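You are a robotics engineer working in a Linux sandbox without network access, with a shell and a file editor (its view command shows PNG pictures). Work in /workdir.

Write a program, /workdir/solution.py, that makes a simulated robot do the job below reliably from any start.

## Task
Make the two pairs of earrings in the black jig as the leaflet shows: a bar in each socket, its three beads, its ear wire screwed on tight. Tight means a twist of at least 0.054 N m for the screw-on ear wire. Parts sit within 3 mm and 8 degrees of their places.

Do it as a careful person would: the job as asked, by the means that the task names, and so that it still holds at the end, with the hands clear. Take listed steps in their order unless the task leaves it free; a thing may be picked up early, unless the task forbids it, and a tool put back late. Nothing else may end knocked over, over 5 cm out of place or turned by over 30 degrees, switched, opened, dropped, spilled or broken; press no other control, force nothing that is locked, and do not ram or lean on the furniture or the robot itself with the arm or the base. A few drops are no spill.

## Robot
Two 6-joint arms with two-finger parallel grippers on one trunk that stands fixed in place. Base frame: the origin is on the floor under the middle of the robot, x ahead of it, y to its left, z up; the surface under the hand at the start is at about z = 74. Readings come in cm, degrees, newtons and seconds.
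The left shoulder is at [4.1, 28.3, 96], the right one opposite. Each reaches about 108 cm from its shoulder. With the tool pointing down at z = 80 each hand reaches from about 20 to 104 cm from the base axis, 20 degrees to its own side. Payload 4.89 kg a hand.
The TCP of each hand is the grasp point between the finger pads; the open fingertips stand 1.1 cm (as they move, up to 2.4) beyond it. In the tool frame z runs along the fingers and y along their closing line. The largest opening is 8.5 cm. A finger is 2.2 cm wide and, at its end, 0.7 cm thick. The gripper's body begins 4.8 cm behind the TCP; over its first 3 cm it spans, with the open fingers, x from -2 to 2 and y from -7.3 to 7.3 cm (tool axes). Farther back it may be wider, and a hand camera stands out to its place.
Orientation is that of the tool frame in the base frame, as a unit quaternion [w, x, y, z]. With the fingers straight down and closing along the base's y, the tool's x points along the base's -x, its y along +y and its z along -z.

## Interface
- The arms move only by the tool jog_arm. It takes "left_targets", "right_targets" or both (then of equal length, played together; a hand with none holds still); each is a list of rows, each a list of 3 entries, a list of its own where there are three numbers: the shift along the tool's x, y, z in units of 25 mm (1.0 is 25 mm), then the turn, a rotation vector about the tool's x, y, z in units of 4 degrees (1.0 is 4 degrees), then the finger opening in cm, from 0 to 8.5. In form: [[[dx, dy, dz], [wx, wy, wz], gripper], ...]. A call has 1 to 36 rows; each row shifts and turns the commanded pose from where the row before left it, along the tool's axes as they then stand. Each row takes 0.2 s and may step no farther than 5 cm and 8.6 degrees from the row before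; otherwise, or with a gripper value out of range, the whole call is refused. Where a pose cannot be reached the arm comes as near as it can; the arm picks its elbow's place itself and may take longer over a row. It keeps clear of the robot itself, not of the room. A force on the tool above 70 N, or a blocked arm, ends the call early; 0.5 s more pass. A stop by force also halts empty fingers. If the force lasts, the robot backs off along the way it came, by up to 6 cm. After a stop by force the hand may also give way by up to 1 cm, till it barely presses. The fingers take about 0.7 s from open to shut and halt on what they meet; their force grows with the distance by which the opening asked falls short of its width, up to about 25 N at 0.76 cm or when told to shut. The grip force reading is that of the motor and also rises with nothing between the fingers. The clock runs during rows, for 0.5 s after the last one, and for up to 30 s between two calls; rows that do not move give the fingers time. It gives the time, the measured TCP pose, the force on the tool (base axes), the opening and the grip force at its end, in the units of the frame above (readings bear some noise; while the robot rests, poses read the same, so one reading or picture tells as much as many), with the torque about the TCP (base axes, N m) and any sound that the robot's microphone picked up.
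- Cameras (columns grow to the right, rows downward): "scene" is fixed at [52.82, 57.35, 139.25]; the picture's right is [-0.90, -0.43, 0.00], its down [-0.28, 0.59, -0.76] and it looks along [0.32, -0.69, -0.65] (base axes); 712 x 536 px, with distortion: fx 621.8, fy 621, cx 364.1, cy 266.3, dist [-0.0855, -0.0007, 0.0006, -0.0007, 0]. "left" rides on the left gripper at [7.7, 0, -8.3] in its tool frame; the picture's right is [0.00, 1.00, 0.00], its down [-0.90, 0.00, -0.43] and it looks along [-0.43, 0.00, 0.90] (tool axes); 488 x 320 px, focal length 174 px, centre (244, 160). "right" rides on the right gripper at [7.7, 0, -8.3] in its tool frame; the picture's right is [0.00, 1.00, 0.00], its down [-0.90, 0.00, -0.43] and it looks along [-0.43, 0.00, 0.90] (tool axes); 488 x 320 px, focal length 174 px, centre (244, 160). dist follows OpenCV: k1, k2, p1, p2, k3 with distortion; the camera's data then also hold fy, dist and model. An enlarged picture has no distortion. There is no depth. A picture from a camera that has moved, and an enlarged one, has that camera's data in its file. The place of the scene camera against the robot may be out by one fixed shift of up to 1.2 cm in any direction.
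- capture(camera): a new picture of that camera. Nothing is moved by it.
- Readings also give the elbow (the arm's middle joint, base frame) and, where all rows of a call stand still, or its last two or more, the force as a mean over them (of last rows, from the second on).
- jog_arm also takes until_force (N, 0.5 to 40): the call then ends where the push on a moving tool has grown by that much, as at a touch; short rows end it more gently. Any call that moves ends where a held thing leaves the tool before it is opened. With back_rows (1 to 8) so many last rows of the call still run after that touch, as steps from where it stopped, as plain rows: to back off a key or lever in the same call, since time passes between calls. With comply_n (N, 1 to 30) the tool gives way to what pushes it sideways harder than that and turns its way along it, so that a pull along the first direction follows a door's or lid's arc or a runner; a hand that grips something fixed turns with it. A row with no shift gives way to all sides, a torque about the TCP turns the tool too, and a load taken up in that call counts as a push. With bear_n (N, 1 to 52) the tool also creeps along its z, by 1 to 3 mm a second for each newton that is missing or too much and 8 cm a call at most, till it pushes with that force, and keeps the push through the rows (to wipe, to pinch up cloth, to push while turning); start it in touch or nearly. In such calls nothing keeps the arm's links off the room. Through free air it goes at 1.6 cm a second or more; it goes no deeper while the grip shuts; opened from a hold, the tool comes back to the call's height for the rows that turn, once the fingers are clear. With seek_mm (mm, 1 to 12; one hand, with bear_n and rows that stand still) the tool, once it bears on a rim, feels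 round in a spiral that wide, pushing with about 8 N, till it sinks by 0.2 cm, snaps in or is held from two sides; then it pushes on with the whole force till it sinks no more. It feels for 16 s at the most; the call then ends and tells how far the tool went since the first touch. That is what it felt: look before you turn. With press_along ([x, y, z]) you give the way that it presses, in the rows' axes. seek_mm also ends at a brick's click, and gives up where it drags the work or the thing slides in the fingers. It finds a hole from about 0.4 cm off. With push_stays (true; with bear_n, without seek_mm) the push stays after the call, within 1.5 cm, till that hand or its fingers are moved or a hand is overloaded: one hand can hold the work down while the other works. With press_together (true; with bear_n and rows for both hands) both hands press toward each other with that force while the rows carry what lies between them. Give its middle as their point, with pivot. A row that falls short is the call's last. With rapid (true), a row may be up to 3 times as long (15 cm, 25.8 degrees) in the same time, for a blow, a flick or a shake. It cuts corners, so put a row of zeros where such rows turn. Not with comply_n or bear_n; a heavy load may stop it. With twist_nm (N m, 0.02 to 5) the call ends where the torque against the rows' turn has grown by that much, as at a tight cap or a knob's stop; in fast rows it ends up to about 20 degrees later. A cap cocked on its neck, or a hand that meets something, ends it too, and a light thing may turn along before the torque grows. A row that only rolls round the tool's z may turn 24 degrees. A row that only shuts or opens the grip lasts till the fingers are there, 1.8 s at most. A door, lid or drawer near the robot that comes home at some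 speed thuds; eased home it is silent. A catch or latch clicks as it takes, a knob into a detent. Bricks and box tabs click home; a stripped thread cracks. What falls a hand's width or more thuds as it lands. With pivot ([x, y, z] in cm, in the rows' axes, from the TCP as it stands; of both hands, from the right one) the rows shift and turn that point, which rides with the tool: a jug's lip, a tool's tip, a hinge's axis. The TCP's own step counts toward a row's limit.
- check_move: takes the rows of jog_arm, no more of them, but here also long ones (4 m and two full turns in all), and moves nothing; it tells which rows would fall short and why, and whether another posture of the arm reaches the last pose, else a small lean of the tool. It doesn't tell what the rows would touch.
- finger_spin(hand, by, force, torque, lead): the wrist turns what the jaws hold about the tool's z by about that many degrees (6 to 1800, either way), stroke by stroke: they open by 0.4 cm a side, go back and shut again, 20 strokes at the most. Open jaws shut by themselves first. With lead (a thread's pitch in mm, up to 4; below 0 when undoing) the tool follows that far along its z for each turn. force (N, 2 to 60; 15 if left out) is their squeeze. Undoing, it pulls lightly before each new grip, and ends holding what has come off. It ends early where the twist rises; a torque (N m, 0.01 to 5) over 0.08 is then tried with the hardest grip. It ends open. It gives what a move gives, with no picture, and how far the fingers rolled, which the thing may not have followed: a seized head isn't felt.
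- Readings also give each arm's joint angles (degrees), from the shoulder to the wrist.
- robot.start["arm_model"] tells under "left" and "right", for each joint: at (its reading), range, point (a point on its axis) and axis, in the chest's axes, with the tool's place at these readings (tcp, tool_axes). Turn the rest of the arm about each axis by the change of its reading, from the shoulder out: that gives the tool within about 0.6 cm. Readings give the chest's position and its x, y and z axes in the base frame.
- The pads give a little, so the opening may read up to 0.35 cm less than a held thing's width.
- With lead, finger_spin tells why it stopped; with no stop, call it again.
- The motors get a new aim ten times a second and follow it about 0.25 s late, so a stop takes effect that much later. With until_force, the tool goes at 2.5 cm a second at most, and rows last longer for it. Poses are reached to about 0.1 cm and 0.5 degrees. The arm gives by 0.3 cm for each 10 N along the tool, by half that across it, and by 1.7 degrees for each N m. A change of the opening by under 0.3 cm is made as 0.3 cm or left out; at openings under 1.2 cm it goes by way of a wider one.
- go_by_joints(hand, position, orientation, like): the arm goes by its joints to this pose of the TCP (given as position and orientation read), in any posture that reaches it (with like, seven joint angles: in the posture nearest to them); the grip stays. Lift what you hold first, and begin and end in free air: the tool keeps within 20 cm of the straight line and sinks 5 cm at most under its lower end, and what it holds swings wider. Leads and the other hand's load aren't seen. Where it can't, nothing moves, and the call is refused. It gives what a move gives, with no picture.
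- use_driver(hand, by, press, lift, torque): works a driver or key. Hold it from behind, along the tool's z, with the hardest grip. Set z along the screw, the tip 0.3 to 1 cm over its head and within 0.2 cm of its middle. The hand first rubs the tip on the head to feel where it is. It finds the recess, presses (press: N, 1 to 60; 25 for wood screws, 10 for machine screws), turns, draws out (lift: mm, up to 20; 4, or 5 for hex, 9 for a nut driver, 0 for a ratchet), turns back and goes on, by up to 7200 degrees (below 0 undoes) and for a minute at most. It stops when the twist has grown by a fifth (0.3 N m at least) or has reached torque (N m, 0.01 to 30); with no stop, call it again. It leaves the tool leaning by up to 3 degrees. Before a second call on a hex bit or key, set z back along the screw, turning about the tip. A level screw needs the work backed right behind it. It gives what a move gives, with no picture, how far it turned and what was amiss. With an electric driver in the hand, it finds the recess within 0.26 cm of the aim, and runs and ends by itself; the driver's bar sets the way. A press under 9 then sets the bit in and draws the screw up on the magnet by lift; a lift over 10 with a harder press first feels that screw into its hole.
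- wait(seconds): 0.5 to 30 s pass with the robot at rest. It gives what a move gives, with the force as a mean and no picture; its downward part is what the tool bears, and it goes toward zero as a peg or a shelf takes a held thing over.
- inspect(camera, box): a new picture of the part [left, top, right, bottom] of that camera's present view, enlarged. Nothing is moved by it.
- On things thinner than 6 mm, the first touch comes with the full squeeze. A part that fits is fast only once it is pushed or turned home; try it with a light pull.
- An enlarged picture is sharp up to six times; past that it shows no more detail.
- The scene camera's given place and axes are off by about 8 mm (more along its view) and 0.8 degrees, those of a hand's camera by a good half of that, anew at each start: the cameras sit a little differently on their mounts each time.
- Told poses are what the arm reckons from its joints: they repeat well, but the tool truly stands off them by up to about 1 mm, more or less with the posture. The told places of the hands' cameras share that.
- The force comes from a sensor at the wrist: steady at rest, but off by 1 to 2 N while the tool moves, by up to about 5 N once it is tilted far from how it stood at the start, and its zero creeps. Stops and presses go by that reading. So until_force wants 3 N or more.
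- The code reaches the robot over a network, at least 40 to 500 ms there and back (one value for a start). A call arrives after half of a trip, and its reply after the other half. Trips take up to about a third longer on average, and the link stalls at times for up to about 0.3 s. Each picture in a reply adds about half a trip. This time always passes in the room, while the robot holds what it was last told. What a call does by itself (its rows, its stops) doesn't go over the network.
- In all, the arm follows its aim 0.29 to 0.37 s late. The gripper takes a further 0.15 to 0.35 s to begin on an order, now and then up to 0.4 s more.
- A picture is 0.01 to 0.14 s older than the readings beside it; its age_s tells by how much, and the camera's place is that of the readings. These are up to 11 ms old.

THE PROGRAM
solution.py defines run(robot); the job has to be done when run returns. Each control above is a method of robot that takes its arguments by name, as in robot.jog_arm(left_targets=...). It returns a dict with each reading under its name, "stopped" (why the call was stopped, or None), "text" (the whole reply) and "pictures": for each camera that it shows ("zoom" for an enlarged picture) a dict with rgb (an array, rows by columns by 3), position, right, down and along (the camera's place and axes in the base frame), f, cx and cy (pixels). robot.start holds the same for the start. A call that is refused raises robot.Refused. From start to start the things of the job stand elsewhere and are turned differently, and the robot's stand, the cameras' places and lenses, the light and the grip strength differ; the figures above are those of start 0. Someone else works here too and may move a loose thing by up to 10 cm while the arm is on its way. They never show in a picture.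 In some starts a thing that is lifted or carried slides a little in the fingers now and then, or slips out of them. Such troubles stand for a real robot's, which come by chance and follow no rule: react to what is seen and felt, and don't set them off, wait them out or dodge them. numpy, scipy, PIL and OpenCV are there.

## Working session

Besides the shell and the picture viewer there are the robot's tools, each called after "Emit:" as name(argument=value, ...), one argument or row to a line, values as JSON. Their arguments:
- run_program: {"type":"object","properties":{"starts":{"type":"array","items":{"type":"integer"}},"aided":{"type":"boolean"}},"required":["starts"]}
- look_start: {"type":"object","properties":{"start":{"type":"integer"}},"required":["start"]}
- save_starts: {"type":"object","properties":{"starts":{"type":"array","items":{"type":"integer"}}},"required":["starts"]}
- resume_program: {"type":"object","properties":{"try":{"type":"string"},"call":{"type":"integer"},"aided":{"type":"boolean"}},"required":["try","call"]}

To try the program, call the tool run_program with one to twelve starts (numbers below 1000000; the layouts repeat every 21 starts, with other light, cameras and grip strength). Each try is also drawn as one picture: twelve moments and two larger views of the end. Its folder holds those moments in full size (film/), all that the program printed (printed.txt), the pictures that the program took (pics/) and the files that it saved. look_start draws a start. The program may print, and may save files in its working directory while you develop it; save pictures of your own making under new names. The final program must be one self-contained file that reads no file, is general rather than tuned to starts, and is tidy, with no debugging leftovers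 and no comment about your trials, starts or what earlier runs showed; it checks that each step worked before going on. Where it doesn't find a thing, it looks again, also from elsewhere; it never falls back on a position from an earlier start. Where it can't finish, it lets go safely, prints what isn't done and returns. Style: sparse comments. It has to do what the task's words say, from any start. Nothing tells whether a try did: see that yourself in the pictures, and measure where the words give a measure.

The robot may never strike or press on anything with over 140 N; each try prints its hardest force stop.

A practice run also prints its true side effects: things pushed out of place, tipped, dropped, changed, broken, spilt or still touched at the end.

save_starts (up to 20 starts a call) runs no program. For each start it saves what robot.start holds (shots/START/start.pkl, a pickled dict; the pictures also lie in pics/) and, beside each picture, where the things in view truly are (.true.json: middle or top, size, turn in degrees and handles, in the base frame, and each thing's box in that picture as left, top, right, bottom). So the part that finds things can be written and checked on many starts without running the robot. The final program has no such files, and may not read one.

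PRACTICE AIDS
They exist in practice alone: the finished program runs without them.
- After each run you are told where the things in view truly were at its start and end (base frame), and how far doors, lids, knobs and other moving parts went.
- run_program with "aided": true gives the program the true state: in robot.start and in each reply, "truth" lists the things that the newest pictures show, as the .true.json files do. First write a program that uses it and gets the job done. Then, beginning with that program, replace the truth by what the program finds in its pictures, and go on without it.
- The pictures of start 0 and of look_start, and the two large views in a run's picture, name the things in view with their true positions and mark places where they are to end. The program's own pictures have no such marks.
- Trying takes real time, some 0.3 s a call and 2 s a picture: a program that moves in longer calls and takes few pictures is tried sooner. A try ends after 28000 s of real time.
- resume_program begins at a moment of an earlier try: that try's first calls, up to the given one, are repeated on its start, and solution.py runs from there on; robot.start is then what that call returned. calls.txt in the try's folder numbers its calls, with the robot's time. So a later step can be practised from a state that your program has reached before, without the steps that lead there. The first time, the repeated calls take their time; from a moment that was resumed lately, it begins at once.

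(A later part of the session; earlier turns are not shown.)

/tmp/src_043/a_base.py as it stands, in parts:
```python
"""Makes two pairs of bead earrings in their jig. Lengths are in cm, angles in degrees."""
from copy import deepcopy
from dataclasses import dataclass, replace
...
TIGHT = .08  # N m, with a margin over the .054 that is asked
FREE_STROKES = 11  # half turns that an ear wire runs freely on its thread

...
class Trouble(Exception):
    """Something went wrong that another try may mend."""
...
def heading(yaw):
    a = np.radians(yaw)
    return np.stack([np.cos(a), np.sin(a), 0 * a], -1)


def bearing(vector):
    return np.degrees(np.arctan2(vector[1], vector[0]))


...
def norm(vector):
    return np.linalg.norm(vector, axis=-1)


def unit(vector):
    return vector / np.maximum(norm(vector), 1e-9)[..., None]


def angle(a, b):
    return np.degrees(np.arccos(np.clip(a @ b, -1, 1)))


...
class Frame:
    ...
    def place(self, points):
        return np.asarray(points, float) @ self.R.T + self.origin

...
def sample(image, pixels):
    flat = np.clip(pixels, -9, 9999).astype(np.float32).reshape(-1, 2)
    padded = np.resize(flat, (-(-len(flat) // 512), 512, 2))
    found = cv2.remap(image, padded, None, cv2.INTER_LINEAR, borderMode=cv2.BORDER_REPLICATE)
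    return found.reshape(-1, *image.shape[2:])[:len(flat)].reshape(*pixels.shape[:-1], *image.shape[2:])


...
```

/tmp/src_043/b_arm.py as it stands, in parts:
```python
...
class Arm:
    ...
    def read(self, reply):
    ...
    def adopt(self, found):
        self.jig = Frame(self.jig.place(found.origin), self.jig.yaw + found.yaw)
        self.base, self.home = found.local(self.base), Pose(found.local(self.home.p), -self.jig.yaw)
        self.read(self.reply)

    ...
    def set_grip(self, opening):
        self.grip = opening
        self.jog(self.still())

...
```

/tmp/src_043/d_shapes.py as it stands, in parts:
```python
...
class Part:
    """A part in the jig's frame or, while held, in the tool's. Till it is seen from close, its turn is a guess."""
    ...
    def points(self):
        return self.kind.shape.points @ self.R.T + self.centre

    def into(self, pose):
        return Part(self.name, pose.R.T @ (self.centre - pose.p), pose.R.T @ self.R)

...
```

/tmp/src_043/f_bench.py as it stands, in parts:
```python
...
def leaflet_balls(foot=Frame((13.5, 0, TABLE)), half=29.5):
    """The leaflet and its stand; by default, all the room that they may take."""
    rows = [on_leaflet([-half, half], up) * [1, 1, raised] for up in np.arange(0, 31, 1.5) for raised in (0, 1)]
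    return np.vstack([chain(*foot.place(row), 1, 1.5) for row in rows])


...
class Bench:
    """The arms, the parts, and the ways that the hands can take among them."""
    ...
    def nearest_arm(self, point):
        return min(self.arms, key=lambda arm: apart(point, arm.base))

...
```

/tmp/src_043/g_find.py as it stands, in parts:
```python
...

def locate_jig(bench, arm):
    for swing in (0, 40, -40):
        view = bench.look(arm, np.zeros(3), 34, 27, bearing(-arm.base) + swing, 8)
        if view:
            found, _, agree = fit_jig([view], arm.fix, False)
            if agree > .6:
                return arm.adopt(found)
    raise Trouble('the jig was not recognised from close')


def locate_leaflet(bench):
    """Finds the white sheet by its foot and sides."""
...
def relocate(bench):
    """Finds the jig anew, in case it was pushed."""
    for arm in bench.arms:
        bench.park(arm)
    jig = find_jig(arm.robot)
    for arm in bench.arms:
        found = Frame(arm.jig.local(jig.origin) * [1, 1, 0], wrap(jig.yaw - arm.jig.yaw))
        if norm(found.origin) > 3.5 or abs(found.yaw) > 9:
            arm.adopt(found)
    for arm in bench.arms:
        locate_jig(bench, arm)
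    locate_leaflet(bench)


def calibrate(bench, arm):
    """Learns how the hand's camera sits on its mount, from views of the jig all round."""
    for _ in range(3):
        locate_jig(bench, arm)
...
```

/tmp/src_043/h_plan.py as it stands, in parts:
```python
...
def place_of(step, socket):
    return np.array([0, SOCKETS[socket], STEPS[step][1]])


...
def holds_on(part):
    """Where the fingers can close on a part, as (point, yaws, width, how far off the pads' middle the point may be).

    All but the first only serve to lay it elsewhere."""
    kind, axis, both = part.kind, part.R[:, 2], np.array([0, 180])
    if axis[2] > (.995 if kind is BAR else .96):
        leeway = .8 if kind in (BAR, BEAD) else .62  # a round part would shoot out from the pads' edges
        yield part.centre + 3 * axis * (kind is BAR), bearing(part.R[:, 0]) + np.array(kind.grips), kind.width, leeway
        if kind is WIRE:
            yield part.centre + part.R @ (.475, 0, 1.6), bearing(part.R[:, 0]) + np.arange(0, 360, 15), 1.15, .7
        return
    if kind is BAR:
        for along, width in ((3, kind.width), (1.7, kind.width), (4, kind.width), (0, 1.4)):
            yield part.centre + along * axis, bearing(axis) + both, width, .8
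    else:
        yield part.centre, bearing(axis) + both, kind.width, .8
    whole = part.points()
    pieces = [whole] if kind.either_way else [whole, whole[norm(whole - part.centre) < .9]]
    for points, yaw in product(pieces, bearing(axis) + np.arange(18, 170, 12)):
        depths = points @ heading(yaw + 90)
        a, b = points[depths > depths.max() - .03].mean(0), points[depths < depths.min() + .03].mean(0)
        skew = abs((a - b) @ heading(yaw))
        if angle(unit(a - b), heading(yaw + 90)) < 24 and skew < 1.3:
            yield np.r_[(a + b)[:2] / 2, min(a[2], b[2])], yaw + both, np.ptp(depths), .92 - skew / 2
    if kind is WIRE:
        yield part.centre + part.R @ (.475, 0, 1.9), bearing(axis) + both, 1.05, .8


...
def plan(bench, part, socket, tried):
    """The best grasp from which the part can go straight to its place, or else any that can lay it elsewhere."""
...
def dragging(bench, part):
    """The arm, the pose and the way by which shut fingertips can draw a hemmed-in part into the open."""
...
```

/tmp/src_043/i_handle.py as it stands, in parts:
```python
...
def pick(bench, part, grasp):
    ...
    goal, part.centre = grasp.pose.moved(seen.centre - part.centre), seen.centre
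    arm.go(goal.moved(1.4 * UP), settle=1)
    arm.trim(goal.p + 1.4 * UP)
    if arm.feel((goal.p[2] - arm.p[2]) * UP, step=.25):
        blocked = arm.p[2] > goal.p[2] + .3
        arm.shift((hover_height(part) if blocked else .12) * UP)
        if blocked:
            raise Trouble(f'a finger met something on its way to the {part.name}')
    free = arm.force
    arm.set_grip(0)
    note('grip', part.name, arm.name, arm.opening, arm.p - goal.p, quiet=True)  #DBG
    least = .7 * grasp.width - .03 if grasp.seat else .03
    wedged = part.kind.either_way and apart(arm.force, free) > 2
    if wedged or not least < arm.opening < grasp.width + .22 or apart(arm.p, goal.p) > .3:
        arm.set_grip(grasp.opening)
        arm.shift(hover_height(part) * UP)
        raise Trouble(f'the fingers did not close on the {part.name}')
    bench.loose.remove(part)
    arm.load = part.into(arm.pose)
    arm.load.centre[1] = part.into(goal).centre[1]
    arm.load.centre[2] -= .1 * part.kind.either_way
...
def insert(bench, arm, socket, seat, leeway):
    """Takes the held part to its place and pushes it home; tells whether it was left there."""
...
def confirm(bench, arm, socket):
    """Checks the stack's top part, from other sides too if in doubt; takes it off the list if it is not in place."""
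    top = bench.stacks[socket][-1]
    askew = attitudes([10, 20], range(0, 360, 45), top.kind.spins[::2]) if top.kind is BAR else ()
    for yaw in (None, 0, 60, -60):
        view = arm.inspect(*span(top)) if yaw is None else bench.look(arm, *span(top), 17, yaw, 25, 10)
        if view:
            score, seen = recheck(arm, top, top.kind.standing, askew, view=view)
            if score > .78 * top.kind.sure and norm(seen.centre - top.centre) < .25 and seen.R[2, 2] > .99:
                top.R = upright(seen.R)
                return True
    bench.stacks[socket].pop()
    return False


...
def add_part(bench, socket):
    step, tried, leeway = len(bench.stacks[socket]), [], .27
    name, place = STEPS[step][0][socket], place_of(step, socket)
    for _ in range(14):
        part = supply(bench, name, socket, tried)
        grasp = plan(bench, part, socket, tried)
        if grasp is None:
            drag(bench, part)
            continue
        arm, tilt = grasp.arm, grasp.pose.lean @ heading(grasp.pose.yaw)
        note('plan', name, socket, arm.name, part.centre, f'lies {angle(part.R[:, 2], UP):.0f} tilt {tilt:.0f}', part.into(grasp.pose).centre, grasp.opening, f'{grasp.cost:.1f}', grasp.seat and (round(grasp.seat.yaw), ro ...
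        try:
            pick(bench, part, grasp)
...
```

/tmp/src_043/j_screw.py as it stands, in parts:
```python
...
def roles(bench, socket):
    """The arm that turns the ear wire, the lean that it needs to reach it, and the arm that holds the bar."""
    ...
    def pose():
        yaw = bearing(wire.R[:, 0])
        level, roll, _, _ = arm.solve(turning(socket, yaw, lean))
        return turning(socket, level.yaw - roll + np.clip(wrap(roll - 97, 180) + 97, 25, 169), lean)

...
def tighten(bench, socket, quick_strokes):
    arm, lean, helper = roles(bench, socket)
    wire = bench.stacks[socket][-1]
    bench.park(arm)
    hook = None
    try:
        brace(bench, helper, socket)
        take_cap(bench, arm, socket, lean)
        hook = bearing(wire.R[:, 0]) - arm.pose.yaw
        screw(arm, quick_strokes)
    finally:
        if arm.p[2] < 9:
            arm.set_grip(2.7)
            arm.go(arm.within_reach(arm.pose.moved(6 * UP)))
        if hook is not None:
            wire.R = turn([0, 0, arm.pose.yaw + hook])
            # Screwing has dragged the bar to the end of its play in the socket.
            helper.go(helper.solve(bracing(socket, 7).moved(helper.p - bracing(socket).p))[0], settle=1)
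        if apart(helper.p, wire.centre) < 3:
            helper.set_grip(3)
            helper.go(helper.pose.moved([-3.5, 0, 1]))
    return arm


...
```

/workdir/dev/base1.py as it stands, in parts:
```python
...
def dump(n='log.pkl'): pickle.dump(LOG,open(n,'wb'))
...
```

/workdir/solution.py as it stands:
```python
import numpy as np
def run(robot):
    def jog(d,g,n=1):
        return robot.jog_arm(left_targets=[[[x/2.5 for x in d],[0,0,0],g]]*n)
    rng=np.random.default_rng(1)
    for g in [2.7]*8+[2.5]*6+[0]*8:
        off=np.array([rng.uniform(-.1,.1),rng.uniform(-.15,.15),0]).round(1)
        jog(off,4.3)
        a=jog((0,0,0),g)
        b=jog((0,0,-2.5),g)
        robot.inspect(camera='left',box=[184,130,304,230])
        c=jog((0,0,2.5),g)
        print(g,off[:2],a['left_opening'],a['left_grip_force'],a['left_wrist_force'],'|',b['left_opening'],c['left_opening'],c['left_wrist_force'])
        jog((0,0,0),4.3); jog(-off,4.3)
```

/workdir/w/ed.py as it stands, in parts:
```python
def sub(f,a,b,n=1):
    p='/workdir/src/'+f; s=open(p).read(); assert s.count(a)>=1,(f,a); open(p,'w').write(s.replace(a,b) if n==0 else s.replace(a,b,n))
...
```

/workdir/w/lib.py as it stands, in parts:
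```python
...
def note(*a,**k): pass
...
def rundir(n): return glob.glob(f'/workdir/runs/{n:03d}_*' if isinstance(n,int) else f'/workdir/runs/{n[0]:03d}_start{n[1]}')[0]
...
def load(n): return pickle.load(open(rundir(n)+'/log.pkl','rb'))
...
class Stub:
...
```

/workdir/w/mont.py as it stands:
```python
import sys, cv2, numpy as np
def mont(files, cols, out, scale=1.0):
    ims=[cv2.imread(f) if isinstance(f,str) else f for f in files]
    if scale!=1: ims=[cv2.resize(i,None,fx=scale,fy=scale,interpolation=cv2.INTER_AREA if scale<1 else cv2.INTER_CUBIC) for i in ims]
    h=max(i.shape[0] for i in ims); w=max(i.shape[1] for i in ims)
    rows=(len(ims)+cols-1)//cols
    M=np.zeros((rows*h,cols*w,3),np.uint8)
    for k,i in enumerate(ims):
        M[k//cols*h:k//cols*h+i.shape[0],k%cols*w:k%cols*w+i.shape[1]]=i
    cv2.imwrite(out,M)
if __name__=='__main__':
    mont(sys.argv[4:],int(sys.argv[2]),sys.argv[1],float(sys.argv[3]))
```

View /workdir/w/m1.png

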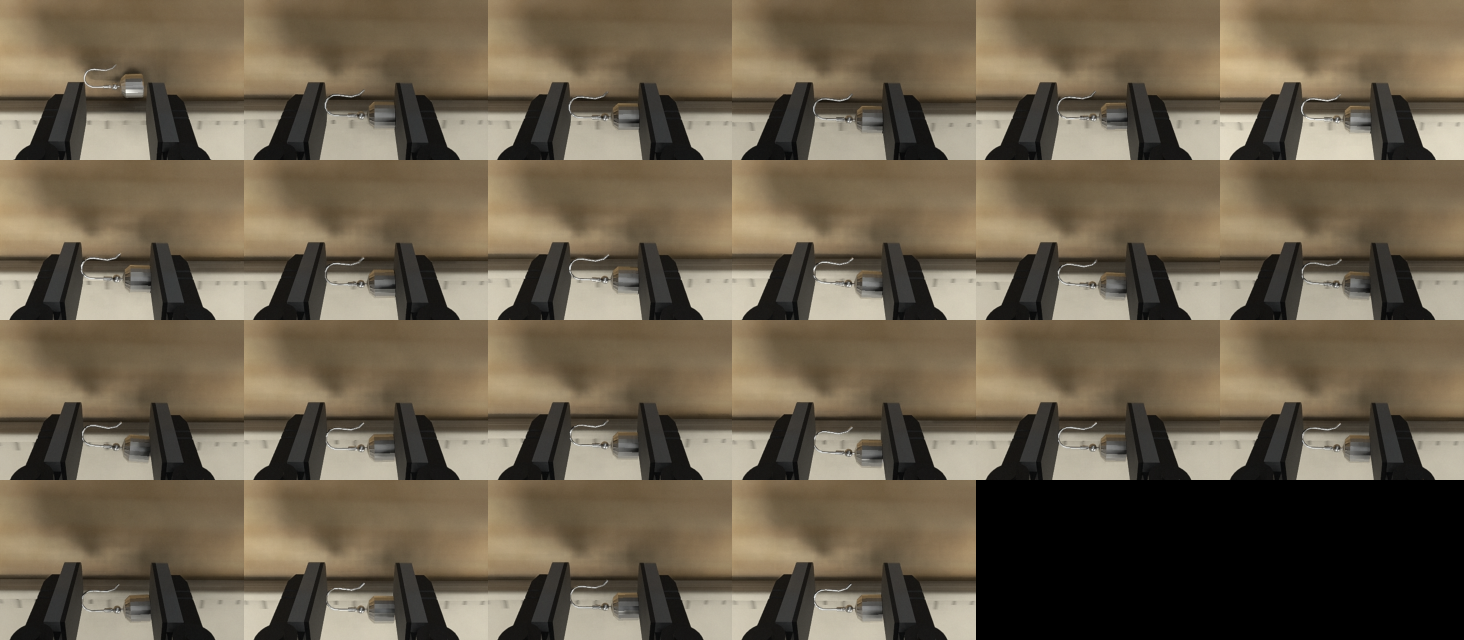

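```bash
cd /workdir; cp final_043.py solution.py; sed -n 45,90p w/lib.py; cat w/states.py | head -40; cat w/t_why.py | head -40; cat w/t_same.py; cat build.py
```

```text
    def __init__(s,start): s.start=start
_starts={}
def bench_of(n,st):
    if n not in _starts:
        _starts[n]=pickle.load(open(f'/workdir/shots/{n[1]%21}/start.pkl','rb'))
        f=rundir(n)+'/start.pkl'
        if not os.path.exists(f): pickle.dump({k:v for k,v in load(n)[0][2].items() if k!='pictures'},open(f,'wb'))
        _starts[n]=pickle.load(open(f,'rb'))
    P=lambda p:p and Part(p[0],np.array(p[1]),np.array(p[2]),p[3]); arms=[]
    for name,(o,yaw,fix,grip,ld) in zip(('left','right'),st['arms']):
        a=Arm(Stub(_starts[n]),name,Frame(o,yaw)); a.fix,a.grip,a.load=np.array(fix),grip,P(ld); arms.append(a)
    b=Bench(arms); b.loose=[P(p) for p in st['loose']]; b.stacks=[[P(p) for p in s] for s in st['stacks']]; b.tight=set(st['tight']); return b
def states(n):
    f=rundir(n)+'/states.pkl'
    if not os.path.exists(f): pickle.dump([l[1]['state'] for l in load(n) if l[0]=='tag' and 'state' in l[1]],open(f,'wb'))
    return pickle.load(open(f,'rb'))
def ex_views(g):
    vs=[]; J=Frame(*g['cal'][:2])
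    for i,cam,p,r in g['pics']:
        v=View(dict(p,rgb=cv2.imdecode(p['rgb'],1)),J,g['cal'][2]); w,x,y,z=r[cam+'_orientation']; R=J.R.T@Rotation.from_quat([x,y,z,w]).as_matrix()
        for box,side in product(hand_boxes(r[cam+'_opening'])[:3],(1,-1)): v.hide(corners(box)*[1,side,1]@R.T+J.local(r[cam+'_position']),2)
        vs.append(v)
    return vs
def exams(n): return pickle.load(open(rundir(n)+'/exams.pkl','rb'))
def mkview(d):
    if not d: return None
    v=View.__new__(View); v.rgb=cv2.imdecode(d['rgb'],1); v.clear=cv2.imdecode(d['clear'],0); v.f,v.centre,v.p,v.R=d['f'],d['centre'],d['p'],d['R']; v.call=d['call']
    v.image=cv2.GaussianBlur(v.rgb.astype(np.float32),(0,0),.9); return v
def re_examine(n,e):
    b=bench_of(n,e); vs=[mkview(d) for d in e['views']]; it=iter(vs); b.look=lambda *a,**k: next(it,None)
    return examine(b,e['near'],e['guess']),vs
def overlay(v,p,text='',size=(488,320)):
    im=bgr(v).copy(); im[v.clear==0]//=2
    if p:
        for u in KINDS[p[0]].shape.seen(v,p[1],p[2])[1]: cv2.circle(im,tuple(np.round(u*16).astype(int).tolist()),14,(0,255,0),-1,cv2.LINE_AA,4)
    im=cv2.resize(im,size); cv2.putText(im,text,(4,22),0,.7,(0,0,255),2); return im
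def held_view(h):
    J=Frame(*h['cal'][:2]); p=h['pic']; cam=h['cam']; r=h['pose']
    v=View(dict(p,rgb=cv2.imdecode(p['rgb'],1)),J,h['cal'][2]); w,x,y,z=r[cam+'_orientation']; R=J.R.T@Rotation.from_quat([x,y,z,w]).as_matrix()
    for box,side in product(hand_boxes(r[cam+'_opening'])[:3],(1,-1)): v.hide(corners(box)*[1,side,1]@R.T+J.local(r[cam+'_position']),2)
    return v,R
import sys,pickle,io,contextlib; sys.path.insert(0,'/workdir/w')
import replay as rp
def state(b):
    P=lambda p:p and (p.name,p.centre.tolist(),p.R.tolist(),p.seen)
    return dict(arms=[(a.jig.origin.tolist(),float(a.jig.yaw),a.fix.tolist(),float(a.grip),P(a.load)) for a in b.arms],loose=[P(p) for p in b.loose],stacks=[[P(p) for p in s] for s in b.stacks],tight=sorted(b.tight))
for a in sys.argv[1:]:
    r=tuple(map(int,a.split('_'))); g={}; f=rp.rundir(r)+'/solution.py'
    exec(compile(open(f).read(),f,'exec'),g); R=rp.Replay(r); g['REC']=R; out=[]
    plan=g['plan']
    def spy(bench,part,socket,tried):
        out.append(dict(state(bench),call=R.i-1,part=bench.loose.index(part),socket=socket)); return plan(bench,part,socket,tried)
    g['plan']=spy
    with contextlib.redirect_stdout(io.StringIO()):
        try: g['_run'](R)
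        except BaseException as e: pass
    pickle.dump(out,open(rp.rundir(r)+'/states.pkl','wb')); print(a,len(out),R.i,len(R.log),flush=True)
exec(open('/workdir/w/lib.py').read())
for a in sys.argv[1:]:
    r,c=a.split(':'); n=tuple(map(int,r.split('_')))
    st=[s for s in states(n) if s['call']==int(c)][0]; b=bench_of(n,st); p=b.loose[st['part']]
    t=time.time(); g=plan(b,p,st['socket'],[])
    print(a,p.name,p.centre,p.R[:,2],p.R[:,0],[len(s) for s in b.stacks],g and (g.arm.name,round(g.cost,1),round(g.pose.yaw),g.pose.lean,p.into(g.pose).centre,round(g.width,2),bool(g.seat)),f'{time.time()-t:.0f}s')
    if not g:
        try: arm,q,w=dragging(b,p); print('   drag',arm.name,round(q.yaw),q.lean,p.into(q).centre,w)
        except LookupError: print('   no drag')
        balls=b.balls([p])
        for point,yaws,width,lee in holds_on(p):
            best=[]
            for tilt,edge,depth,yaw in product((-52,-36,-20,-6,0,6,20,36,52),(-lee,0,lee),(.08,.2,.45),yaws):
                q=leaning(point,(edge,0,FINGERTIP-depth),yaw,tilt)
                best.append((round(gap(q,width+.5,balls),2),tilt,edge,depth,round(yaw),[b.allows(a,q) for a in b.arms],round(gap(q,width+.3,np.c_[p.points(),np.zeros(len(p.points()))]),2)))
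            print('    ',point,round(width,2),*sorted(best,key=lambda x:-x[0])[:2])
import sys; sys.path.insert(0,'/workdir/w'); import replay as rp, numpy as np
class Same(rp.Replay):
    worst=0
    def __getattr__(s,name):
        def call(**kw):
            n,k,r=s.log[s.i]; assert n==name and k.keys()==kw.keys(),(s.i,n,name)
            for key in k:
                if key.endswith('targets'):
                    a,b=(np.array([[*x[0],*x[1],x[2]] for x in t]) for t in(k[key],kw[key])); assert a.shape==b.shape,s.i
                    s.worst=max(s.worst,abs(a-b).max())
            s.i+=1; return s.dec(r)
        return call
for a in sys.argv[1:]:
    g={}; exec(compile(open('/workdir/solution.py').read(),'solution.py','exec'),g)
    r=Same(tuple(map(int,a.split('_')))); g['run'](r); print(a,r.i,len(r.log),r.worst)
import sys,glob,os
src=''.join(open(f).read() for f in sorted(glob.glob('/workdir/src/*.py')))
if len(sys.argv)==1:
    src=''.join(l for l in src.splitlines(True) if '#DBG' not in l)
else:
    src+='\nONLY = %s\n'%os.environ.get('ONLY','(0,1,2,3)')
for extra in sys.argv[1:]:
    src+=open(f'/workdir/dev/{extra}.py').read()
open('/workdir/solution.py','w').write(src)
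compile(src,'solution.py','exec')
print(len(src.splitlines()),'lines')
```

```bash
cd /workdir; nproc; ls runs/0{39,40,41,42}_start*/states.pkl 2>/dev/null | wc -l; ls runs/0{39,40,41,42}_start*/states.pkl 2>/dev/null | sed 's/runs.//; s/.states.pkl//' | tr '\n' ' '; cat dev/wrap.py | head -50
```

```text
2
6
040_start10 040_start11 040_start12 040_start16 040_start19 040_start5 

import pickle as _pk, time as _tm, traceback as _tb
class _Rec:
    def __init__(s, robot):
        s.r, s.start, s.Refused, s.log = robot, robot.start, robot.Refused, []
        s.add('start', {}, robot.start)
    def add(s, name, kw, reply):
        d = dict(reply, real=_tm.time())
        d['pictures'] = {k: dict(p, rgb=cv2.imencode('.png', np.asarray(p['rgb']), [cv2.IMWRITE_PNG_COMPRESSION, 1])[1]) for k, p in (reply.get('pictures') or {}).items()}
        s.log.append((name, kw, d))
    def tag(s, *a, **k):
        s.log.append(('tag', k, a))
    def __getattr__(s, name):
        def call(**kw):
            reply = getattr(s.r, name)(**kw)
            s.add(name, kw, reply)
            s.last = reply
            return reply
        return call
_NOTES = []
def note(*a, quiet=False, **k):
    text = ' '.join(str(x) for x in a)
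    n = sum(l[0] != 'tag' for l in REC.log) - 1 if hasattr(REC, 'add') else REC.i - 1
    REC.tag(*[x if isinstance(x, (str, int, float, np.ndarray)) else str(x) for x in a], **k)
    _NOTES.append(f'{n} {text}')
    if not quiet or not hasattr(REC, 'add'): print(n, text)
_run = run
def run(robot):
    global REC
    np.set_printoptions(precision=2, suppress=True, linewidth=200)
    REC = _Rec(robot)
    t0 = _tm.time()
    try:
        _run(REC)
    except Exception:
        print(_tb.format_exc()[-1500:])
    finally:
        open('notes.txt', 'w').write('\n'.join(_NOTES) + '\n')
        _pk.dump(REC.log, open('log.pkl', 'wb'))
        print('calls', sum(l[0] != 'tag' for l in REC.log), 'real', round(_tm.time() - t0), 'cpu', round(_tm.process_time()))
```

```bash
cd /workdir; cat > w/t_wide0.py <<'E'
exec(open('/workdir/w/lib.py').read())
import re
out=[]
for f in sorted(glob.glob('/workdir/runs/0[34]*_start*/notes.txt')):
    d=f.split('/')[3]; n=(int(d[:3]),int(d[9:]))
    if n[0]<38: continue
    L=open(f).read().splitlines()
    if not any(re.search(r'plan wire.* None t',l) for l in L) or not os.path.exists(rundir(n)+'/log.pkl'): continue
    log=load(n); cal={}; leaf=None
    start={k:v for k,v in log[0][2].items() if k!='pictures'}
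    tags=[(l[2],l[1]) for l in log if l[0]=='tag']
    for i,(a,k) in enumerate(tags):
        if a[0]=='cal': cal[a[1]]=(k['origin'],k['yaw'],k['fix'])
        if a[0]=='leaflet': leaf=k.get('foot')
        if a[0]=='plan' and a[1]=='wire' and a[-3]=='None':
            re_=next((k2 for a2,k2 in tags[i+1:i+4] if a2[0]=='  re'),None)
            grip=next((a2 for a2,k2 in tags[i+1:i+5] if a2[0]=='grip'),None)
            if re_: out.append(dict(n=n,start=start,cal=dict(cal),leaf=leaf,socket=a[2],part=re_['part'],held=a[6],opening=a[7],got=grip and grip[3]))
pickle.dump(out,open('/workdir/w/wide.pkl','wb')); print(len(out))
E
time python3 w/t_wide0.py
cat > w/t_wide.py <<'E'
exec(open('/workdir/w/lib.py').read())
def bench_for(c):
    arms=[]
    for name in('left','right'):
        o,y,fix=c['cal'][name]; a=Arm(Stub(c['start']),name,Frame(o,y)); a.fix=fix; arms.append(a)
    b=Bench(arms); p=Part(*c['part'],True); b.loose=[p]
    if c['leaf']: b.leaflet=leaflet_balls(Frame(*c['leaf']),21)
    b.stacks=[[Part(STEPS[k][0][s],place_of(k,s),np.eye(3)) for k in range(4+(s<c['socket']))] for s in range(4)]
    return b,p
cases=[c for c in pickle.load(open('/workdir/w/wide.pkl','rb')) if c['opening']>3]
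if __name__=='__main__':
  for c in cases:
    b,p=bench_for(c); t=time.time(); g=plan(b,p,c['socket'],[])
    if g:
        h=p.into(g.pose); s=f'w {g.width:.2f} skew {angle(h.R[:,2]*np.sign(h.R[1,2]),np.array([0,1,0])):.0f} cost {g.cost:.1f} {h.centre} hooktop depth {FINGERTIP-(h.centre+h.R@HOOK[6])[2]:.2f} {bool(g.seat)}'
    else: s='NONE'
    print(c['n'],p.centre,'got',c['got'],'|',s,flush=True)
E
time python3 w/t_wide.py
```

```text
92
(38, 12) [ 7.48 28.08 -1.92] got 0.36 | w 2.80 skew 24 cost 3.0 [-1.26  0.75  1.83] hooktop depth 0.50 False
(38, 13) [-18.55   7.62  -1.67] got 1.84 | w 3.03 skew 27 cost 2.3 [-0.36 -0.85  2.25] hooktop depth 0.93 False
(38, 13) [-18.41  -5.84  -1.92] got 3.24 | w 3.13 skew 12 cost 4.5 [-0.48  1.    1.89] hooktop depth 0.47 False
(38, 15) [-16.05 -19.82  -1.15] got 1.15 | w 2.79 skew 24 cost 1.9 [ 1.09 -0.75  1.93] hooktop depth 0.36 False
(38, 15) [-19.03   1.48  -1.89] got 3.04 | w 2.97 skew 1 cost 2.3 [-0.66  1.03  1.89] hooktop depth 0.41 False
(38, 16) [-16.02  -5.8   -1.11] got 3.23 | w 3.17 skew 24 cost 2.3 [0.93 0.94 1.85] hooktop depth 0.47 False
(38, 22) [-15.63  17.47  -1.13] got 3.2 | w 3.17 skew 24 cost 3.3 [ 0.46 -0.94  1.85] hooktop depth 0.47 False
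(38, 23) [-18.45  16.9   -1.89] got 3.19 | w 3.13 skew 12 cost 4.1 [-0.48  1.    1.86] hooktop depth 0.47 False
(38, 23) [-19.34   4.83  -1.92] got 3.23 | w 3.17 skew 24 cost 2.3 [-0.13  0.93  1.86] hooktop depth 0.48 False
(38, 26) [-18.47  16.36  -1.91] got 3.05 | w 2.98 skew 2 cost 2.4 [-0.92  1.02  1.93] hooktop depth 0.41 False
(38, 3) [-16.25   3.86  -1.21] got 3.02 | w 2.99 skew 3 cost 3.2 [ 0.91 -1.02  1.86] hooktop depth 0.55 False
(38, 3) [-18.9   19.03  -1.96] got 2.99 | w 2.93 skew 12 cost 1.7 [-0.67  0.9   1.88] hooktop depth 0.39 False
(39, 46) [-19.07  -5.82  -1.63] got 3.08 | w 2.98 skew 1 cost 2.3 [-0.56 -1.03  1.85] hooktop depth 0.95 False
(39, 49) [-15.82   7.02  -1.08] got 3.0 | w 2.94 skew 12 cost 2.1 [ 1.1  -0.9   1.83] hooktop depth 0.52 False
(39, 50) [-15.73  11.82  -1.12] got 1.2 | w 2.79 skew 24 cost 1.8 [ 0.82 -0.75  1.92] hooktop depth 0.36 False
(39, 50) [-15.4    3.19  -1.07] got 1.13 | w 2.97 skew 1 cost 2.5 [0.47 1.03 1.87] hooktop depth 0.41 False
(39, 50) [-16.36  10.64  -1.1 ] got None | w 3.14 skew 26 cost 4.8 [0.39 0.91 2.26] hooktop depth 0.56 False
(39, 50) [-15.9    0.45  -1.11] got 3.24 | w 3.12 skew 12 cost 2.6 [0.92 1.   1.83] hooktop depth 0.45 False
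(39, 51) [-5.95 29.18 -1.91] got 3.0 | w 2.93 skew 12 cost 2.0 [-0.67  0.9   1.88] hooktop depth 0.39 False
(39, 51) [-8.49 25.47 -1.15] got 3.04 | w 2.93 skew 12 cost 2.6 [ 0.67 -0.9   1.9 ] hooktop depth 0.39 False
(39, 51) [ -0.26 -13.5   -1.15] got 1.28 | w 2.80 skew 24 cost 2.1 [-0.81  0.75  2.01] hooktop depth 0.35 False
(39, 51) [-7.07  6.12 -1.04] got 1.2 | w 2.80 skew 24 cost 1.9 [0.82 0.75 1.85] hooktop depth 0.50 False
(39, 56) [-15.63 -17.37  -1.1 ] got 3.09 | w 2.98 skew 3 cost 2.9 [0.45 1.01 1.94] hooktop depth 0.55 False
(39, 57) [-16.   -19.88  -1.1 ] got 1.48 | w 2.79 skew 24 cost 1.9 [ 1.09 -0.75  1.93] hooktop depth 0.36 False
(39, 57) [-18.96   1.35  -1.92] got 3.04 | w 2.98 skew 2 cost 2.3 [-0.63  1.02  1.92] hooktop depth 0.41 False
(39, 61) [-18.82  11.11  -1.92] got 3.08 | w 2.97 skew 2 cost 2.3 [-0.66  1.02  1.81] hooktop depth 0.41 False
(40, 1) [-15.68  17.43  -1.14] got 3.25 | w 3.13 skew 12 cost 2.8 [ 0.47 -1.    1.85] hooktop depth 0.46 False
(40, 12) [ 7.4  28.13 -1.93] got 1.2 | w 2.80 skew 24 cost 3.0 [-1.26  0.74  1.9 ] hooktop depth 0.49 False
(40, 12) [ -9.35 -11.84  -1.09] got 3.04 | w 1.20 skew 90 cost 1.5 [-0.5  -0.    1.93] hooktop depth 0.46 False
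(40, 14) [-15.83 -17.22  -1.11] got 3.04 | w 2.97 skew 2 cost 3.5 [0.45 1.03 1.84] hooktop depth 0.54 False
(40, 16) [-15.97  -5.88  -1.13] got 3.23 | w 3.17 skew 24 cost 2.3 [0.93 0.93 1.86] hooktop depth 0.48 False
(40, 18) [-3.41 27.76 -1.78] got 3.24 | w 3.15 skew 31 cost 4.9 [-0.57  0.88  1.81] hooktop depth 1.22 False
(40, 19) [-18.87  11.14  -1.85] got 3.0 | w 2.93 skew 12 cost 2.7 [-1.08  0.9   1.88] hooktop depth 0.24 False
(40, 3) [-16.34   3.82  -1.14] got 3.02 | w 2.99 skew 4 cost 3.7 [ 0.91 -1.01  1.88] hooktop depth 0.55 False
(40, 3) [ 6.07  3.77 -1.1 ] got 3.02 | w 2.80 skew 24 cost 2.9 [0.8  0.75 1.86] hooktop depth 0.66 False
(40, 3) [-18.93  18.99  -1.94] got 2.99 | w 2.93 skew 12 cost 1.7 [-0.67  0.9   1.9 ] hooktop depth 0.39 False
(40, 54) [ 7.46 28.1  -1.88] got 2.88 | w 2.80 skew 24 cost 3.0 [-1.24  0.75  1.93] hooktop depth 0.49 False
(40, 7) [-15.74   7.13  -1.13] got 3.0 | w 2.94 skew 12 cost 2.1 [ 1.1  -0.9   1.83] hooktop depth 0.52 False
(40, 7) [-4.83 -2.37 -1.14] got 3.04 | w 2.98 skew 3 cost 2.0 [-0.25  1.02  1.85] hooktop depth 0.54 False
(41, 64) [-15.61  17.52  -1.11] got 3.2 | w 3.12 skew 12 cost 3.1 [ 0.47 -1.    1.83] hooktop depth 0.47 False
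(41, 66) [-16.31   3.8   -1.11] got 3.04 | w 2.96 skew 0 cost 3.5 [ 0.92 -1.03  1.87] hooktop depth 0.41 False
(41, 66) [-18.87  19.06  -1.87] got 3.01 | w 2.93 skew 12 cost 1.7 [-0.67  0.9   1.93] hooktop depth 0.39 False
(41, 67) [-18.96  -5.66  -1.67] got 3.04 | w 2.96 skew 3 cost 2.2 [-0.57 -1.    2.05] hooktop depth 0.93 False
(41, 68) [-18.52  16.3   -1.88] got 3.07 | w 2.98 skew 2 cost 2.4 [-0.66  1.02  1.93] hooktop depth 0.41 False
(41, 69) [-16.03 -15.99  -1.1 ] got 2.99 | w 2.93 skew 12 cost 5.5 [ 1.28 -0.9   1.77] hooktop depth 0.18 False
(41, 69) [-15.83  -8.75  -1.1 ] got 3.17 | w 3.10 skew 36 cost 2.4 [ 0.89 -0.84  1.91] hooktop depth 0.37 False
(41, 70) [-15.82   7.01  -1.1 ] got 3.0 | w 2.94 skew 12 cost 2.1 [ 1.1  -0.9   1.84] hooktop depth 0.52 False
(41, 70) [  0.17 -18.59  -1.11] got 1.2 | w 2.90 skew 48 cost 2.1 [-0.66 -0.71  1.85] hooktop depth 0.51 False
(41, 71) [-15.73  11.84  -1.07] got 1.47 | w 2.79 skew 24 cost 1.8 [ 0.82 -0.75  1.9 ] hooktop depth 0.36 False
(41, 71) [-15.44 -15.89  -1.12] got 3.24 | w 3.18 skew 24 cost 2.5 [ 0.46 -0.93  1.9 ] hooktop depth 0.47 False
(41, 71) [-15.34   3.21  -1.13] got 3.09 | w 2.97 skew 2 cost 2.5 [0.46 1.03 1.91] hooktop depth 0.41 False
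(41, 72) [-6.03 29.14 -1.96] got 3.0 | w 2.93 skew 12 cost 2.0 [-0.67  0.9   1.87] hooktop depth 0.39 False
(41, 72) [-8.58 25.44 -1.07] got 3.0 | w 2.94 skew 12 cost 2.4 [ 0.67 -0.9   1.92] hooktop depth 0.39 False
(41, 72) [ -0.06 -13.49  -1.07] got 1.36 | w 2.81 skew 24 cost 2.0 [-0.81  0.75  1.82] hooktop depth 0.46 False
(42, 75) [ 7.2  28.16 -1.9 ] got 1.2 | w 2.80 skew 24 cost 3.0 [-1.25  0.75  1.91] hooktop depth 0.48 False
(42, 76) [-18.36  -5.89  -1.89] got 3.25 | w 3.17 skew 24 cost 4.8 [-0.46  0.94  1.84] hooktop depth 0.47 False
(42, 77) [-15.73 -17.26  -1.12] got 3.04 | w 2.96 skew 1 cost 3.1 [0.45 1.03 1.83] hooktop depth 0.54 False
(42, 78) [-18.99   1.44  -1.89] got 3.02 | w 2.99 skew 3 cost 2.3 [-0.64  1.02  1.91] hooktop depth 0.42 False
(42, 78) [-16.04 -19.83  -1.1 ] got 1.69 | w 2.79 skew 24 cost 1.9 [ 1.09 -0.75  1.93] hooktop depth 0.36 False
(42, 79) [-15.96  -5.94  -1.16] got 3.24 | w 3.16 skew 24 cost 2.5 [0.93 0.93 1.89] hooktop depth 0.36 False
(42, 81) [-3.64 28.31 -1.79] got 3.23 | w 3.17 skew 27 cost 2.7 [-0.69  0.91  1.94] hooktop depth 1.10 False
(42, 82) [-18.71  11.33  -1.88] got 3.03 | w 2.96 skew 1 cost 2.3 [-0.66  1.03  1.83] hooktop depth 0.41 False
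(42, 86) [-18.52  16.86  -1.9 ] got 3.19 | w 3.13 skew 12 cost 3.7 [-0.48  1.    1.88] hooktop depth 0.47 False
(42, 86) [-19.35   4.77  -1.9 ] got 3.25 | w 3.17 skew 24 cost 2.3 [-0.13  0.94  1.88] hooktop depth 0.47 False
real	0m5.937s
user	0m3.438s
sys	0m1.340s

real	3m10.622s
user	3m6.349s
sys	0m0.078s
```

```bash
cd /workdir; cat w/ed.py; python3 - <<'E'
exec(open('/workdir/w/ed.py').read())
sub('a_base.py',"FREE_STROKES = 11","ENDWISE = 2  # a hold wider than this takes a part from end to end\nFREE_STROKES = 11")
sub('h_plan.py',"""        skew = abs((a - b) @ heading(yaw))
        if angle(unit(a - b), heading(yaw + 90)) < 24 and skew < 1.3:
            yield np.r_[(a + b)[:2] / 2, min(a[2], b[2])], yaw + both, np.ptp(depths), .92 - skew / 2
""","""        skew, width = abs((a - b) @ heading(yaw)), np.ptp(depths)
        if angle(unit(a - b), heading(yaw + 90)) < (18 if width > ENDWISE else 24) and skew < 1.3:
            yield np.r_[(a + b)[:2] / 2, min(a[2], b[2])], yaw + both, width, .92 - skew / 2
""")
E
cat > w/t_wide2.py <<'E'
import sys; sys.path.insert(0,'/workdir/w')
__name__='x'; exec(open('/workdir/w/t_wide.py').read())
seen=set()
for c in cases:
    key=(c['n'][1]%21,round(c['part'][1][0]),round(c['part'][1][1]))
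    if abs(abs(c['held'][1])-.73)>.06 and c['got'] and c['got']>2.9 and c['n']!=(41,69) or key in seen: continue
    seen.add(key)
    b,p=bench_for(c); g=plan(b,p,c['socket'],[])
    if g:
        h=p.into(g.pose); s=f'w {g.width:.2f} skew {angle(h.R[:,2]*np.sign(h.R[1,2]),np.array([0,1,0])):.0f} cost {g.cost:.1f} {h.centre} lean {norm(g.pose.lean):.0f} {bool(g.seat)}'
    else:
        try: s='drag '+str(dragging(b,p)[2])
        except LookupError: s='NONE'
    print(c['n'],p.centre,'got',c['got'],'|',s,flush=True)
b,p=bench_for(cases[4])
for yaw in range(18,170,12):
    pts=p.points(); y=bearing(p.R[:,2])+yaw; d=pts@heading(y+90); a,bb=pts[d>d.max()-.03].mean(0),pts[d<d.min()+.03].mean(0); print(yaw,round(np.ptp(d),2),round(angle(unit(a-bb),heading(y+90))),end=' | ')
E
time python3 w/t_wide2.py
```

```text
def sub(f,a,b,n=1):
    p='/workdir/src/'+f; s=open(p).read(); assert s.count(a)>=1,(f,a); open(p,'w').write(s.replace(a,b) if n==0 else s.replace(a,b,n))
def between(f,a,b,new):
    p='/workdir/src/'+f; s=open(p).read(); i=s.index(a); j=s.index(b,i) if b else len(s); open(p,'w').write(s[:i]+new+s[j:])
(38, 12) [ 7.48 28.08 -1.92] got 0.36 | w 1.05 skew 90 cost 4.0 [-2.4  -0.46  1.98] lean 0 False
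(38, 13) [-18.55   7.62  -1.67] got 1.84 | w 3.03 skew 27 cost 2.3 [-0.36 -0.85  2.25] lean 0 False
(38, 15) [-16.05 -19.82  -1.15] got 1.15 | w 2.93 skew 12 cost 2.3 [ 1.35 -0.9   1.9 ] lean 0 False
(39, 50) [-15.73  11.82  -1.12] got 1.2 | w 2.93 skew 12 cost 2.1 [ 1.09 -0.9   1.89] lean 0 False
(39, 50) [-15.4    3.19  -1.07] got 1.13 | w 2.97 skew 1 cost 2.5 [0.47 1.03 1.87] lean 0 False
(39, 50) [-16.36  10.64  -1.1 ] got None | w 3.14 skew 26 cost 4.8 [0.39 0.91 2.26] lean 12 False
(39, 51) [ -0.26 -13.5   -1.15] got 1.28 | w 2.94 skew 12 cost 2.4 [-0.65  0.9   2.03] lean 6 False
(39, 51) [-7.07  6.12 -1.04] got 1.2 | w 2.93 skew 12 cost 1.9 [0.67 0.9  1.83] lean 0 False
(41, 69) [-16.03 -15.99  -1.1 ] got 2.99 | w 2.93 skew 12 cost 5.5 [ 1.28 -0.9   1.77] lean 12 False
(41, 69) [-15.83  -8.75  -1.1 ] got 3.17 | w 3.10 skew 36 cost 2.4 [ 0.89 -0.84  1.91] lean 0 False
(41, 70) [  0.17 -18.59  -1.11] got 1.2 | w 3.09 skew 36 cost 2.1 [-0.52 -0.84  1.84] lean 0 False
(41, 72) [ -0.06 -13.49  -1.07] got 1.36 | w 3.00 skew 3 cost 2.4 [-0.19  1.02  1.96] lean 6 False
18 2.21 43 | 30 2.61 33 | 42 2.9 23 | 54 3.09 12 | 66 3.17 3 | 78 3.12 10 | 90 2.97 9 | 102 2.94 9 | 114 2.8 19 | 126 2.56 28 | 138 2.23 39 | 150 1.82 50 | 162 1.4 4 | 
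real	0m36.753s
user	0m36.220s
sys	0m0.117s
```

```bash
cd /workdir; python3 - <<'E'
exec(open('/workdir/w/ed.py').read())
sub('h_plan.py',"(18 if width > ENDWISE else 24)","(16 if width > ENDWISE else 24)")
sub('i_handle.py',"""    free = arm.force
    arm.set_grip(0)
    note('grip', part.name, arm.name, arm.opening, arm.p - goal.p, quiet=True)  #DBG
    least = .7 * grasp.width - .03 if grasp.seat else .03
""","""    free, endwise = arm.force, grasp.width > ENDWISE
    arm.set_grip(grasp.width - .5 if endwise else 0)  # a finger that passes over a thin end would wedge it
    note('grip', part.name, arm.name, arm.opening, round(grasp.width, 2), arm.p - goal.p, quiet=not endwise)  #DBG
    least = arm.grip + .15 if endwise else .7 * grasp.width - .03 if grasp.seat else .03
""")
sub('g_find.py',"""def locate_jig(bench, arm):
    for swing""","""def locate_jig(bench, arm):
    \"\"\"The jig as seen from close, in the frame that the arm has for it so far.\"\"\"
    for swing""")
sub('g_find.py',"return arm.adopt(found)\n    raise Trouble('the jig was not recog","return found\n    raise Trouble('the jig was not recog")
sub('g_find.py',"""    for arm in bench.arms:
        locate_jig(bench, arm)
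    locate_leaflet(bench)
""","""    for arm in bench.arms:
        arm.adopt(locate_jig(bench, arm))
    locate_leaflet(bench)


def follow_jig(bench, arm):
    \"\"\"Finds the jig anew unless one look shows it in its place.\"\"\"
    with suppress(Trouble):
        found = locate_jig(bench, arm)
        note('jig', arm.name, found.origin, round(found.yaw, 2), quiet=True)  #DBG
        if norm(found.origin) < .12 and abs(found.yaw) < .6:
            return
    note('JIG MOVED')  #DBG
    relocate(bench)
""")
sub('g_find.py',"""        locate_jig(bench, arm)
        views = []""","""        arm.adopt(locate_jig(bench, arm))
        views = []""")
sub('a_base.py',"from copy import deepcopy","from contextlib import suppress\nfrom copy import deepcopy")
sub('i_handle.py',"""    for yaw in (None, 0, 60, -60):
        view =""","""    for yaw in (None, 0, 60, -60):
        if yaw == 0:
            follow_jig(bench, arm)
        view =""")
sub('i_handle.py',"""    for _ in range(14):
        part = supply""","""    for attempt in range(14):
        if attempt:
            follow_jig(bench, bench.nearest_arm(np.zeros(3)))
        part = supply""")
E
grep -n "locate_jig\|relocate\|follow_jig" src/*.py; grep -h -c "" /dev/null; grep -h "  re " runs/042_start7*/notes.txt | wc -l
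```

```text
src/g_find.py:12:def locate_jig(bench, arm):
src/g_find.py:43:def relocate(bench):
src/g_find.py:53:        arm.adopt(locate_jig(bench, arm))
src/g_find.py:57:def follow_jig(bench, arm):
src/g_find.py:60:        found = locate_jig(bench, arm)
src/g_find.py:65:    relocate(bench)
src/g_find.py:71:        arm.adopt(locate_jig(bench, arm))
src/i_handle.py:200:            follow_jig(bench, arm)
src/i_handle.py:245:            follow_jig(bench, bench.nearest_arm(np.zeros(3)))
src/i_handle.py:263:                relocate(bench)
src/j_screw.py:132:        relocate(bench)
0
696
```

```bash
cd /workdir; cat > w/t_shift.py <<'E'
exec(open('/workdir/w/lib.py').read())
for f in sorted(glob.glob('/workdir/runs/04[12]_start*/log.pkl'))+sorted(glob.glob('/workdir/runs/039_start*/log.pkl')):
    d=f.split('/')[3]; n=(int(d[:3]),int(d[9:]))
    rows=[]
    for l in load(n):
        if l[0]=='tag' and l[2][0]=='  re' and l[2][1]=='wire' and abs(l[1]['part'][1][2]-5.24)<.01 and abs(l[1]['part'][1][0])<.01 and l[2][2]>.45: rows.append(l[2][3][:2])
    rows=np.array(rows); print(n,len(rows),np.median(rows[:3],0),np.median(rows[-3:],0),abs(rows).max(0),end='\n')
E
python3 w/t_shift.py
```

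```text
(41, 62) 12 [-0.    0.04] [0.06 0.06] [0.09 0.2 ]
(41, 63) 12 [-0.02  0.02] [-0.11  0.02] [0.2  0.09]
(41, 64) 12 [-0.   -0.04] [-0.09 -0.04] [0.14 0.41]
numpy/_core/fromnumeric.py:3860: RuntimeWarning: Mean of empty slice.
  return _methods._mean(a, axis=axis, dtype=dtype,
numpy/_core/_methods.py:144: RuntimeWarning: invalid value encountered in scalar divide
  ret = ret.dtype.type(ret / rcount)
Traceback (most recent call last):
  File "/workdir/w/t_shift.py", line 7, in <module>
    rows=np.array(rows); print(n,len(rows),np.median(rows[:3],0),np.median(rows[-3:],0),abs(rows).max(0),end='\n')
                                                                                        ~~~~~~~~~~~~~^^^
ValueError: zero-size array to reduction operation maximum which has no identity
```

```bash
cd /workdir; python3 - <<'E'
exec(open('/workdir/w/ed.py').read())
sub('g_find.py','''def follow_jig(bench, arm):
    """Finds the jig anew unless one look shows it in its place."""
    with suppress(Trouble):
        found''','''def follow_jig(bench):
    """Finds the jig anew unless one look, by the hand that is out, shows it in its place."""
    arm = max(bench.arms, key=lambda arm: norm(arm.p - arm.home.p))
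    with suppress(Trouble):
        found''')
sub('i_handle.py',"follow_jig(bench, arm)","follow_jig(bench)")
sub('i_handle.py',"""    for attempt in range(14):
        if attempt:
            follow_jig(bench, bench.nearest_arm(np.zeros(3)))
""","""    for _ in range(14):
        follow_jig(bench)
""")
sub('j_screw.py',"""    arm, lean, helper = roles(bench, socket)
""","""    follow_jig(bench)
    arm, lean, helper = roles(bench, socket)
""")
E
python3 build.py && python3 w/unused.py; diff <(cat /tmp/src_043/*.py) <(cat src/*.py); python3 build.py wrap
```

```text
1650 lines
unused def run
unused global _
undefined set()
longest [118, 119, 119, 120, 120, 120, 120, 120] 0
1a2
> from contextlib import suppress
32a34
> ENDWISE = 2  # a hold wider than this takes a part from end to end
795a798
>     """The jig as seen from close, in the frame that the arm has for it so far."""
801c804
<                 return arm.adopt(found)
---
>                 return found
835c838
<         locate_jig(bench, arm)
---
>         arm.adopt(locate_jig(bench, arm))
838a842,853
> def follow_jig(bench):
>     """Finds the jig anew unless one look, by the hand that is out, shows it in its place."""
>     arm = max(bench.arms, key=lambda arm: norm(arm.p - arm.home.p))
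>     with suppress(Trouble):
>         found = locate_jig(bench, arm)
>         note('jig', arm.name, found.origin, round(found.yaw, 2), quiet=True)  #DBG
>         if norm(found.origin) < .12 and abs(found.yaw) < .6:
>             return
>     note('JIG MOVED')  #DBG
>     relocate(bench)
> 
> 
842c857
<         locate_jig(bench, arm)
---
>         arm.adopt(locate_jig(bench, arm))
1056,1058c1071,1073
<         skew = abs((a - b) @ heading(yaw))
<         if angle(unit(a - b), heading(yaw + 90)) < 24 and skew < 1.3:
<             yield np.r_[(a + b)[:2] / 2, min(a[2], b[2])], yaw + both, np.ptp(depths), .92 - skew / 2
---
>         skew, width = abs((a - b) @ heading(yaw)), np.ptp(depths)
>         if angle(unit(a - b), heading(yaw + 90)) < (16 if width > ENDWISE else 24) and skew < 1.3:
>             yield np.r_[(a + b)[:2] / 2, min(a[2], b[2])], yaw + both, width, .92 - skew / 2
1250,1253c1265,1268
<     free = arm.force
<     arm.set_grip(0)
<     note('grip', part.name, arm.name, arm.opening, arm.p - goal.p, quiet=True)  #DBG
<     least = .7 * grasp.width - .03 if grasp.seat else .03
---
>     free, endwise = arm.force, grasp.width > ENDWISE
>     arm.set_grip(grasp.width - .5 if endwise else 0)  # a finger that passes over a thin end would wedge it
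>     note('grip', part.name, arm.name, arm.opening, round(grasp.width, 2), arm.p - goal.p, quiet=not endwise)  #DBG
>     least = arm.grip + .15 if endwise else .7 * grasp.width - .03 if grasp.seat else .03
1386a1402,1403
>         if yaw == 0:
>             follow_jig(bench)
1429a1447
>         follow_jig(bench)
1570a1589
>     follow_jig(bench)
1722 lines
```

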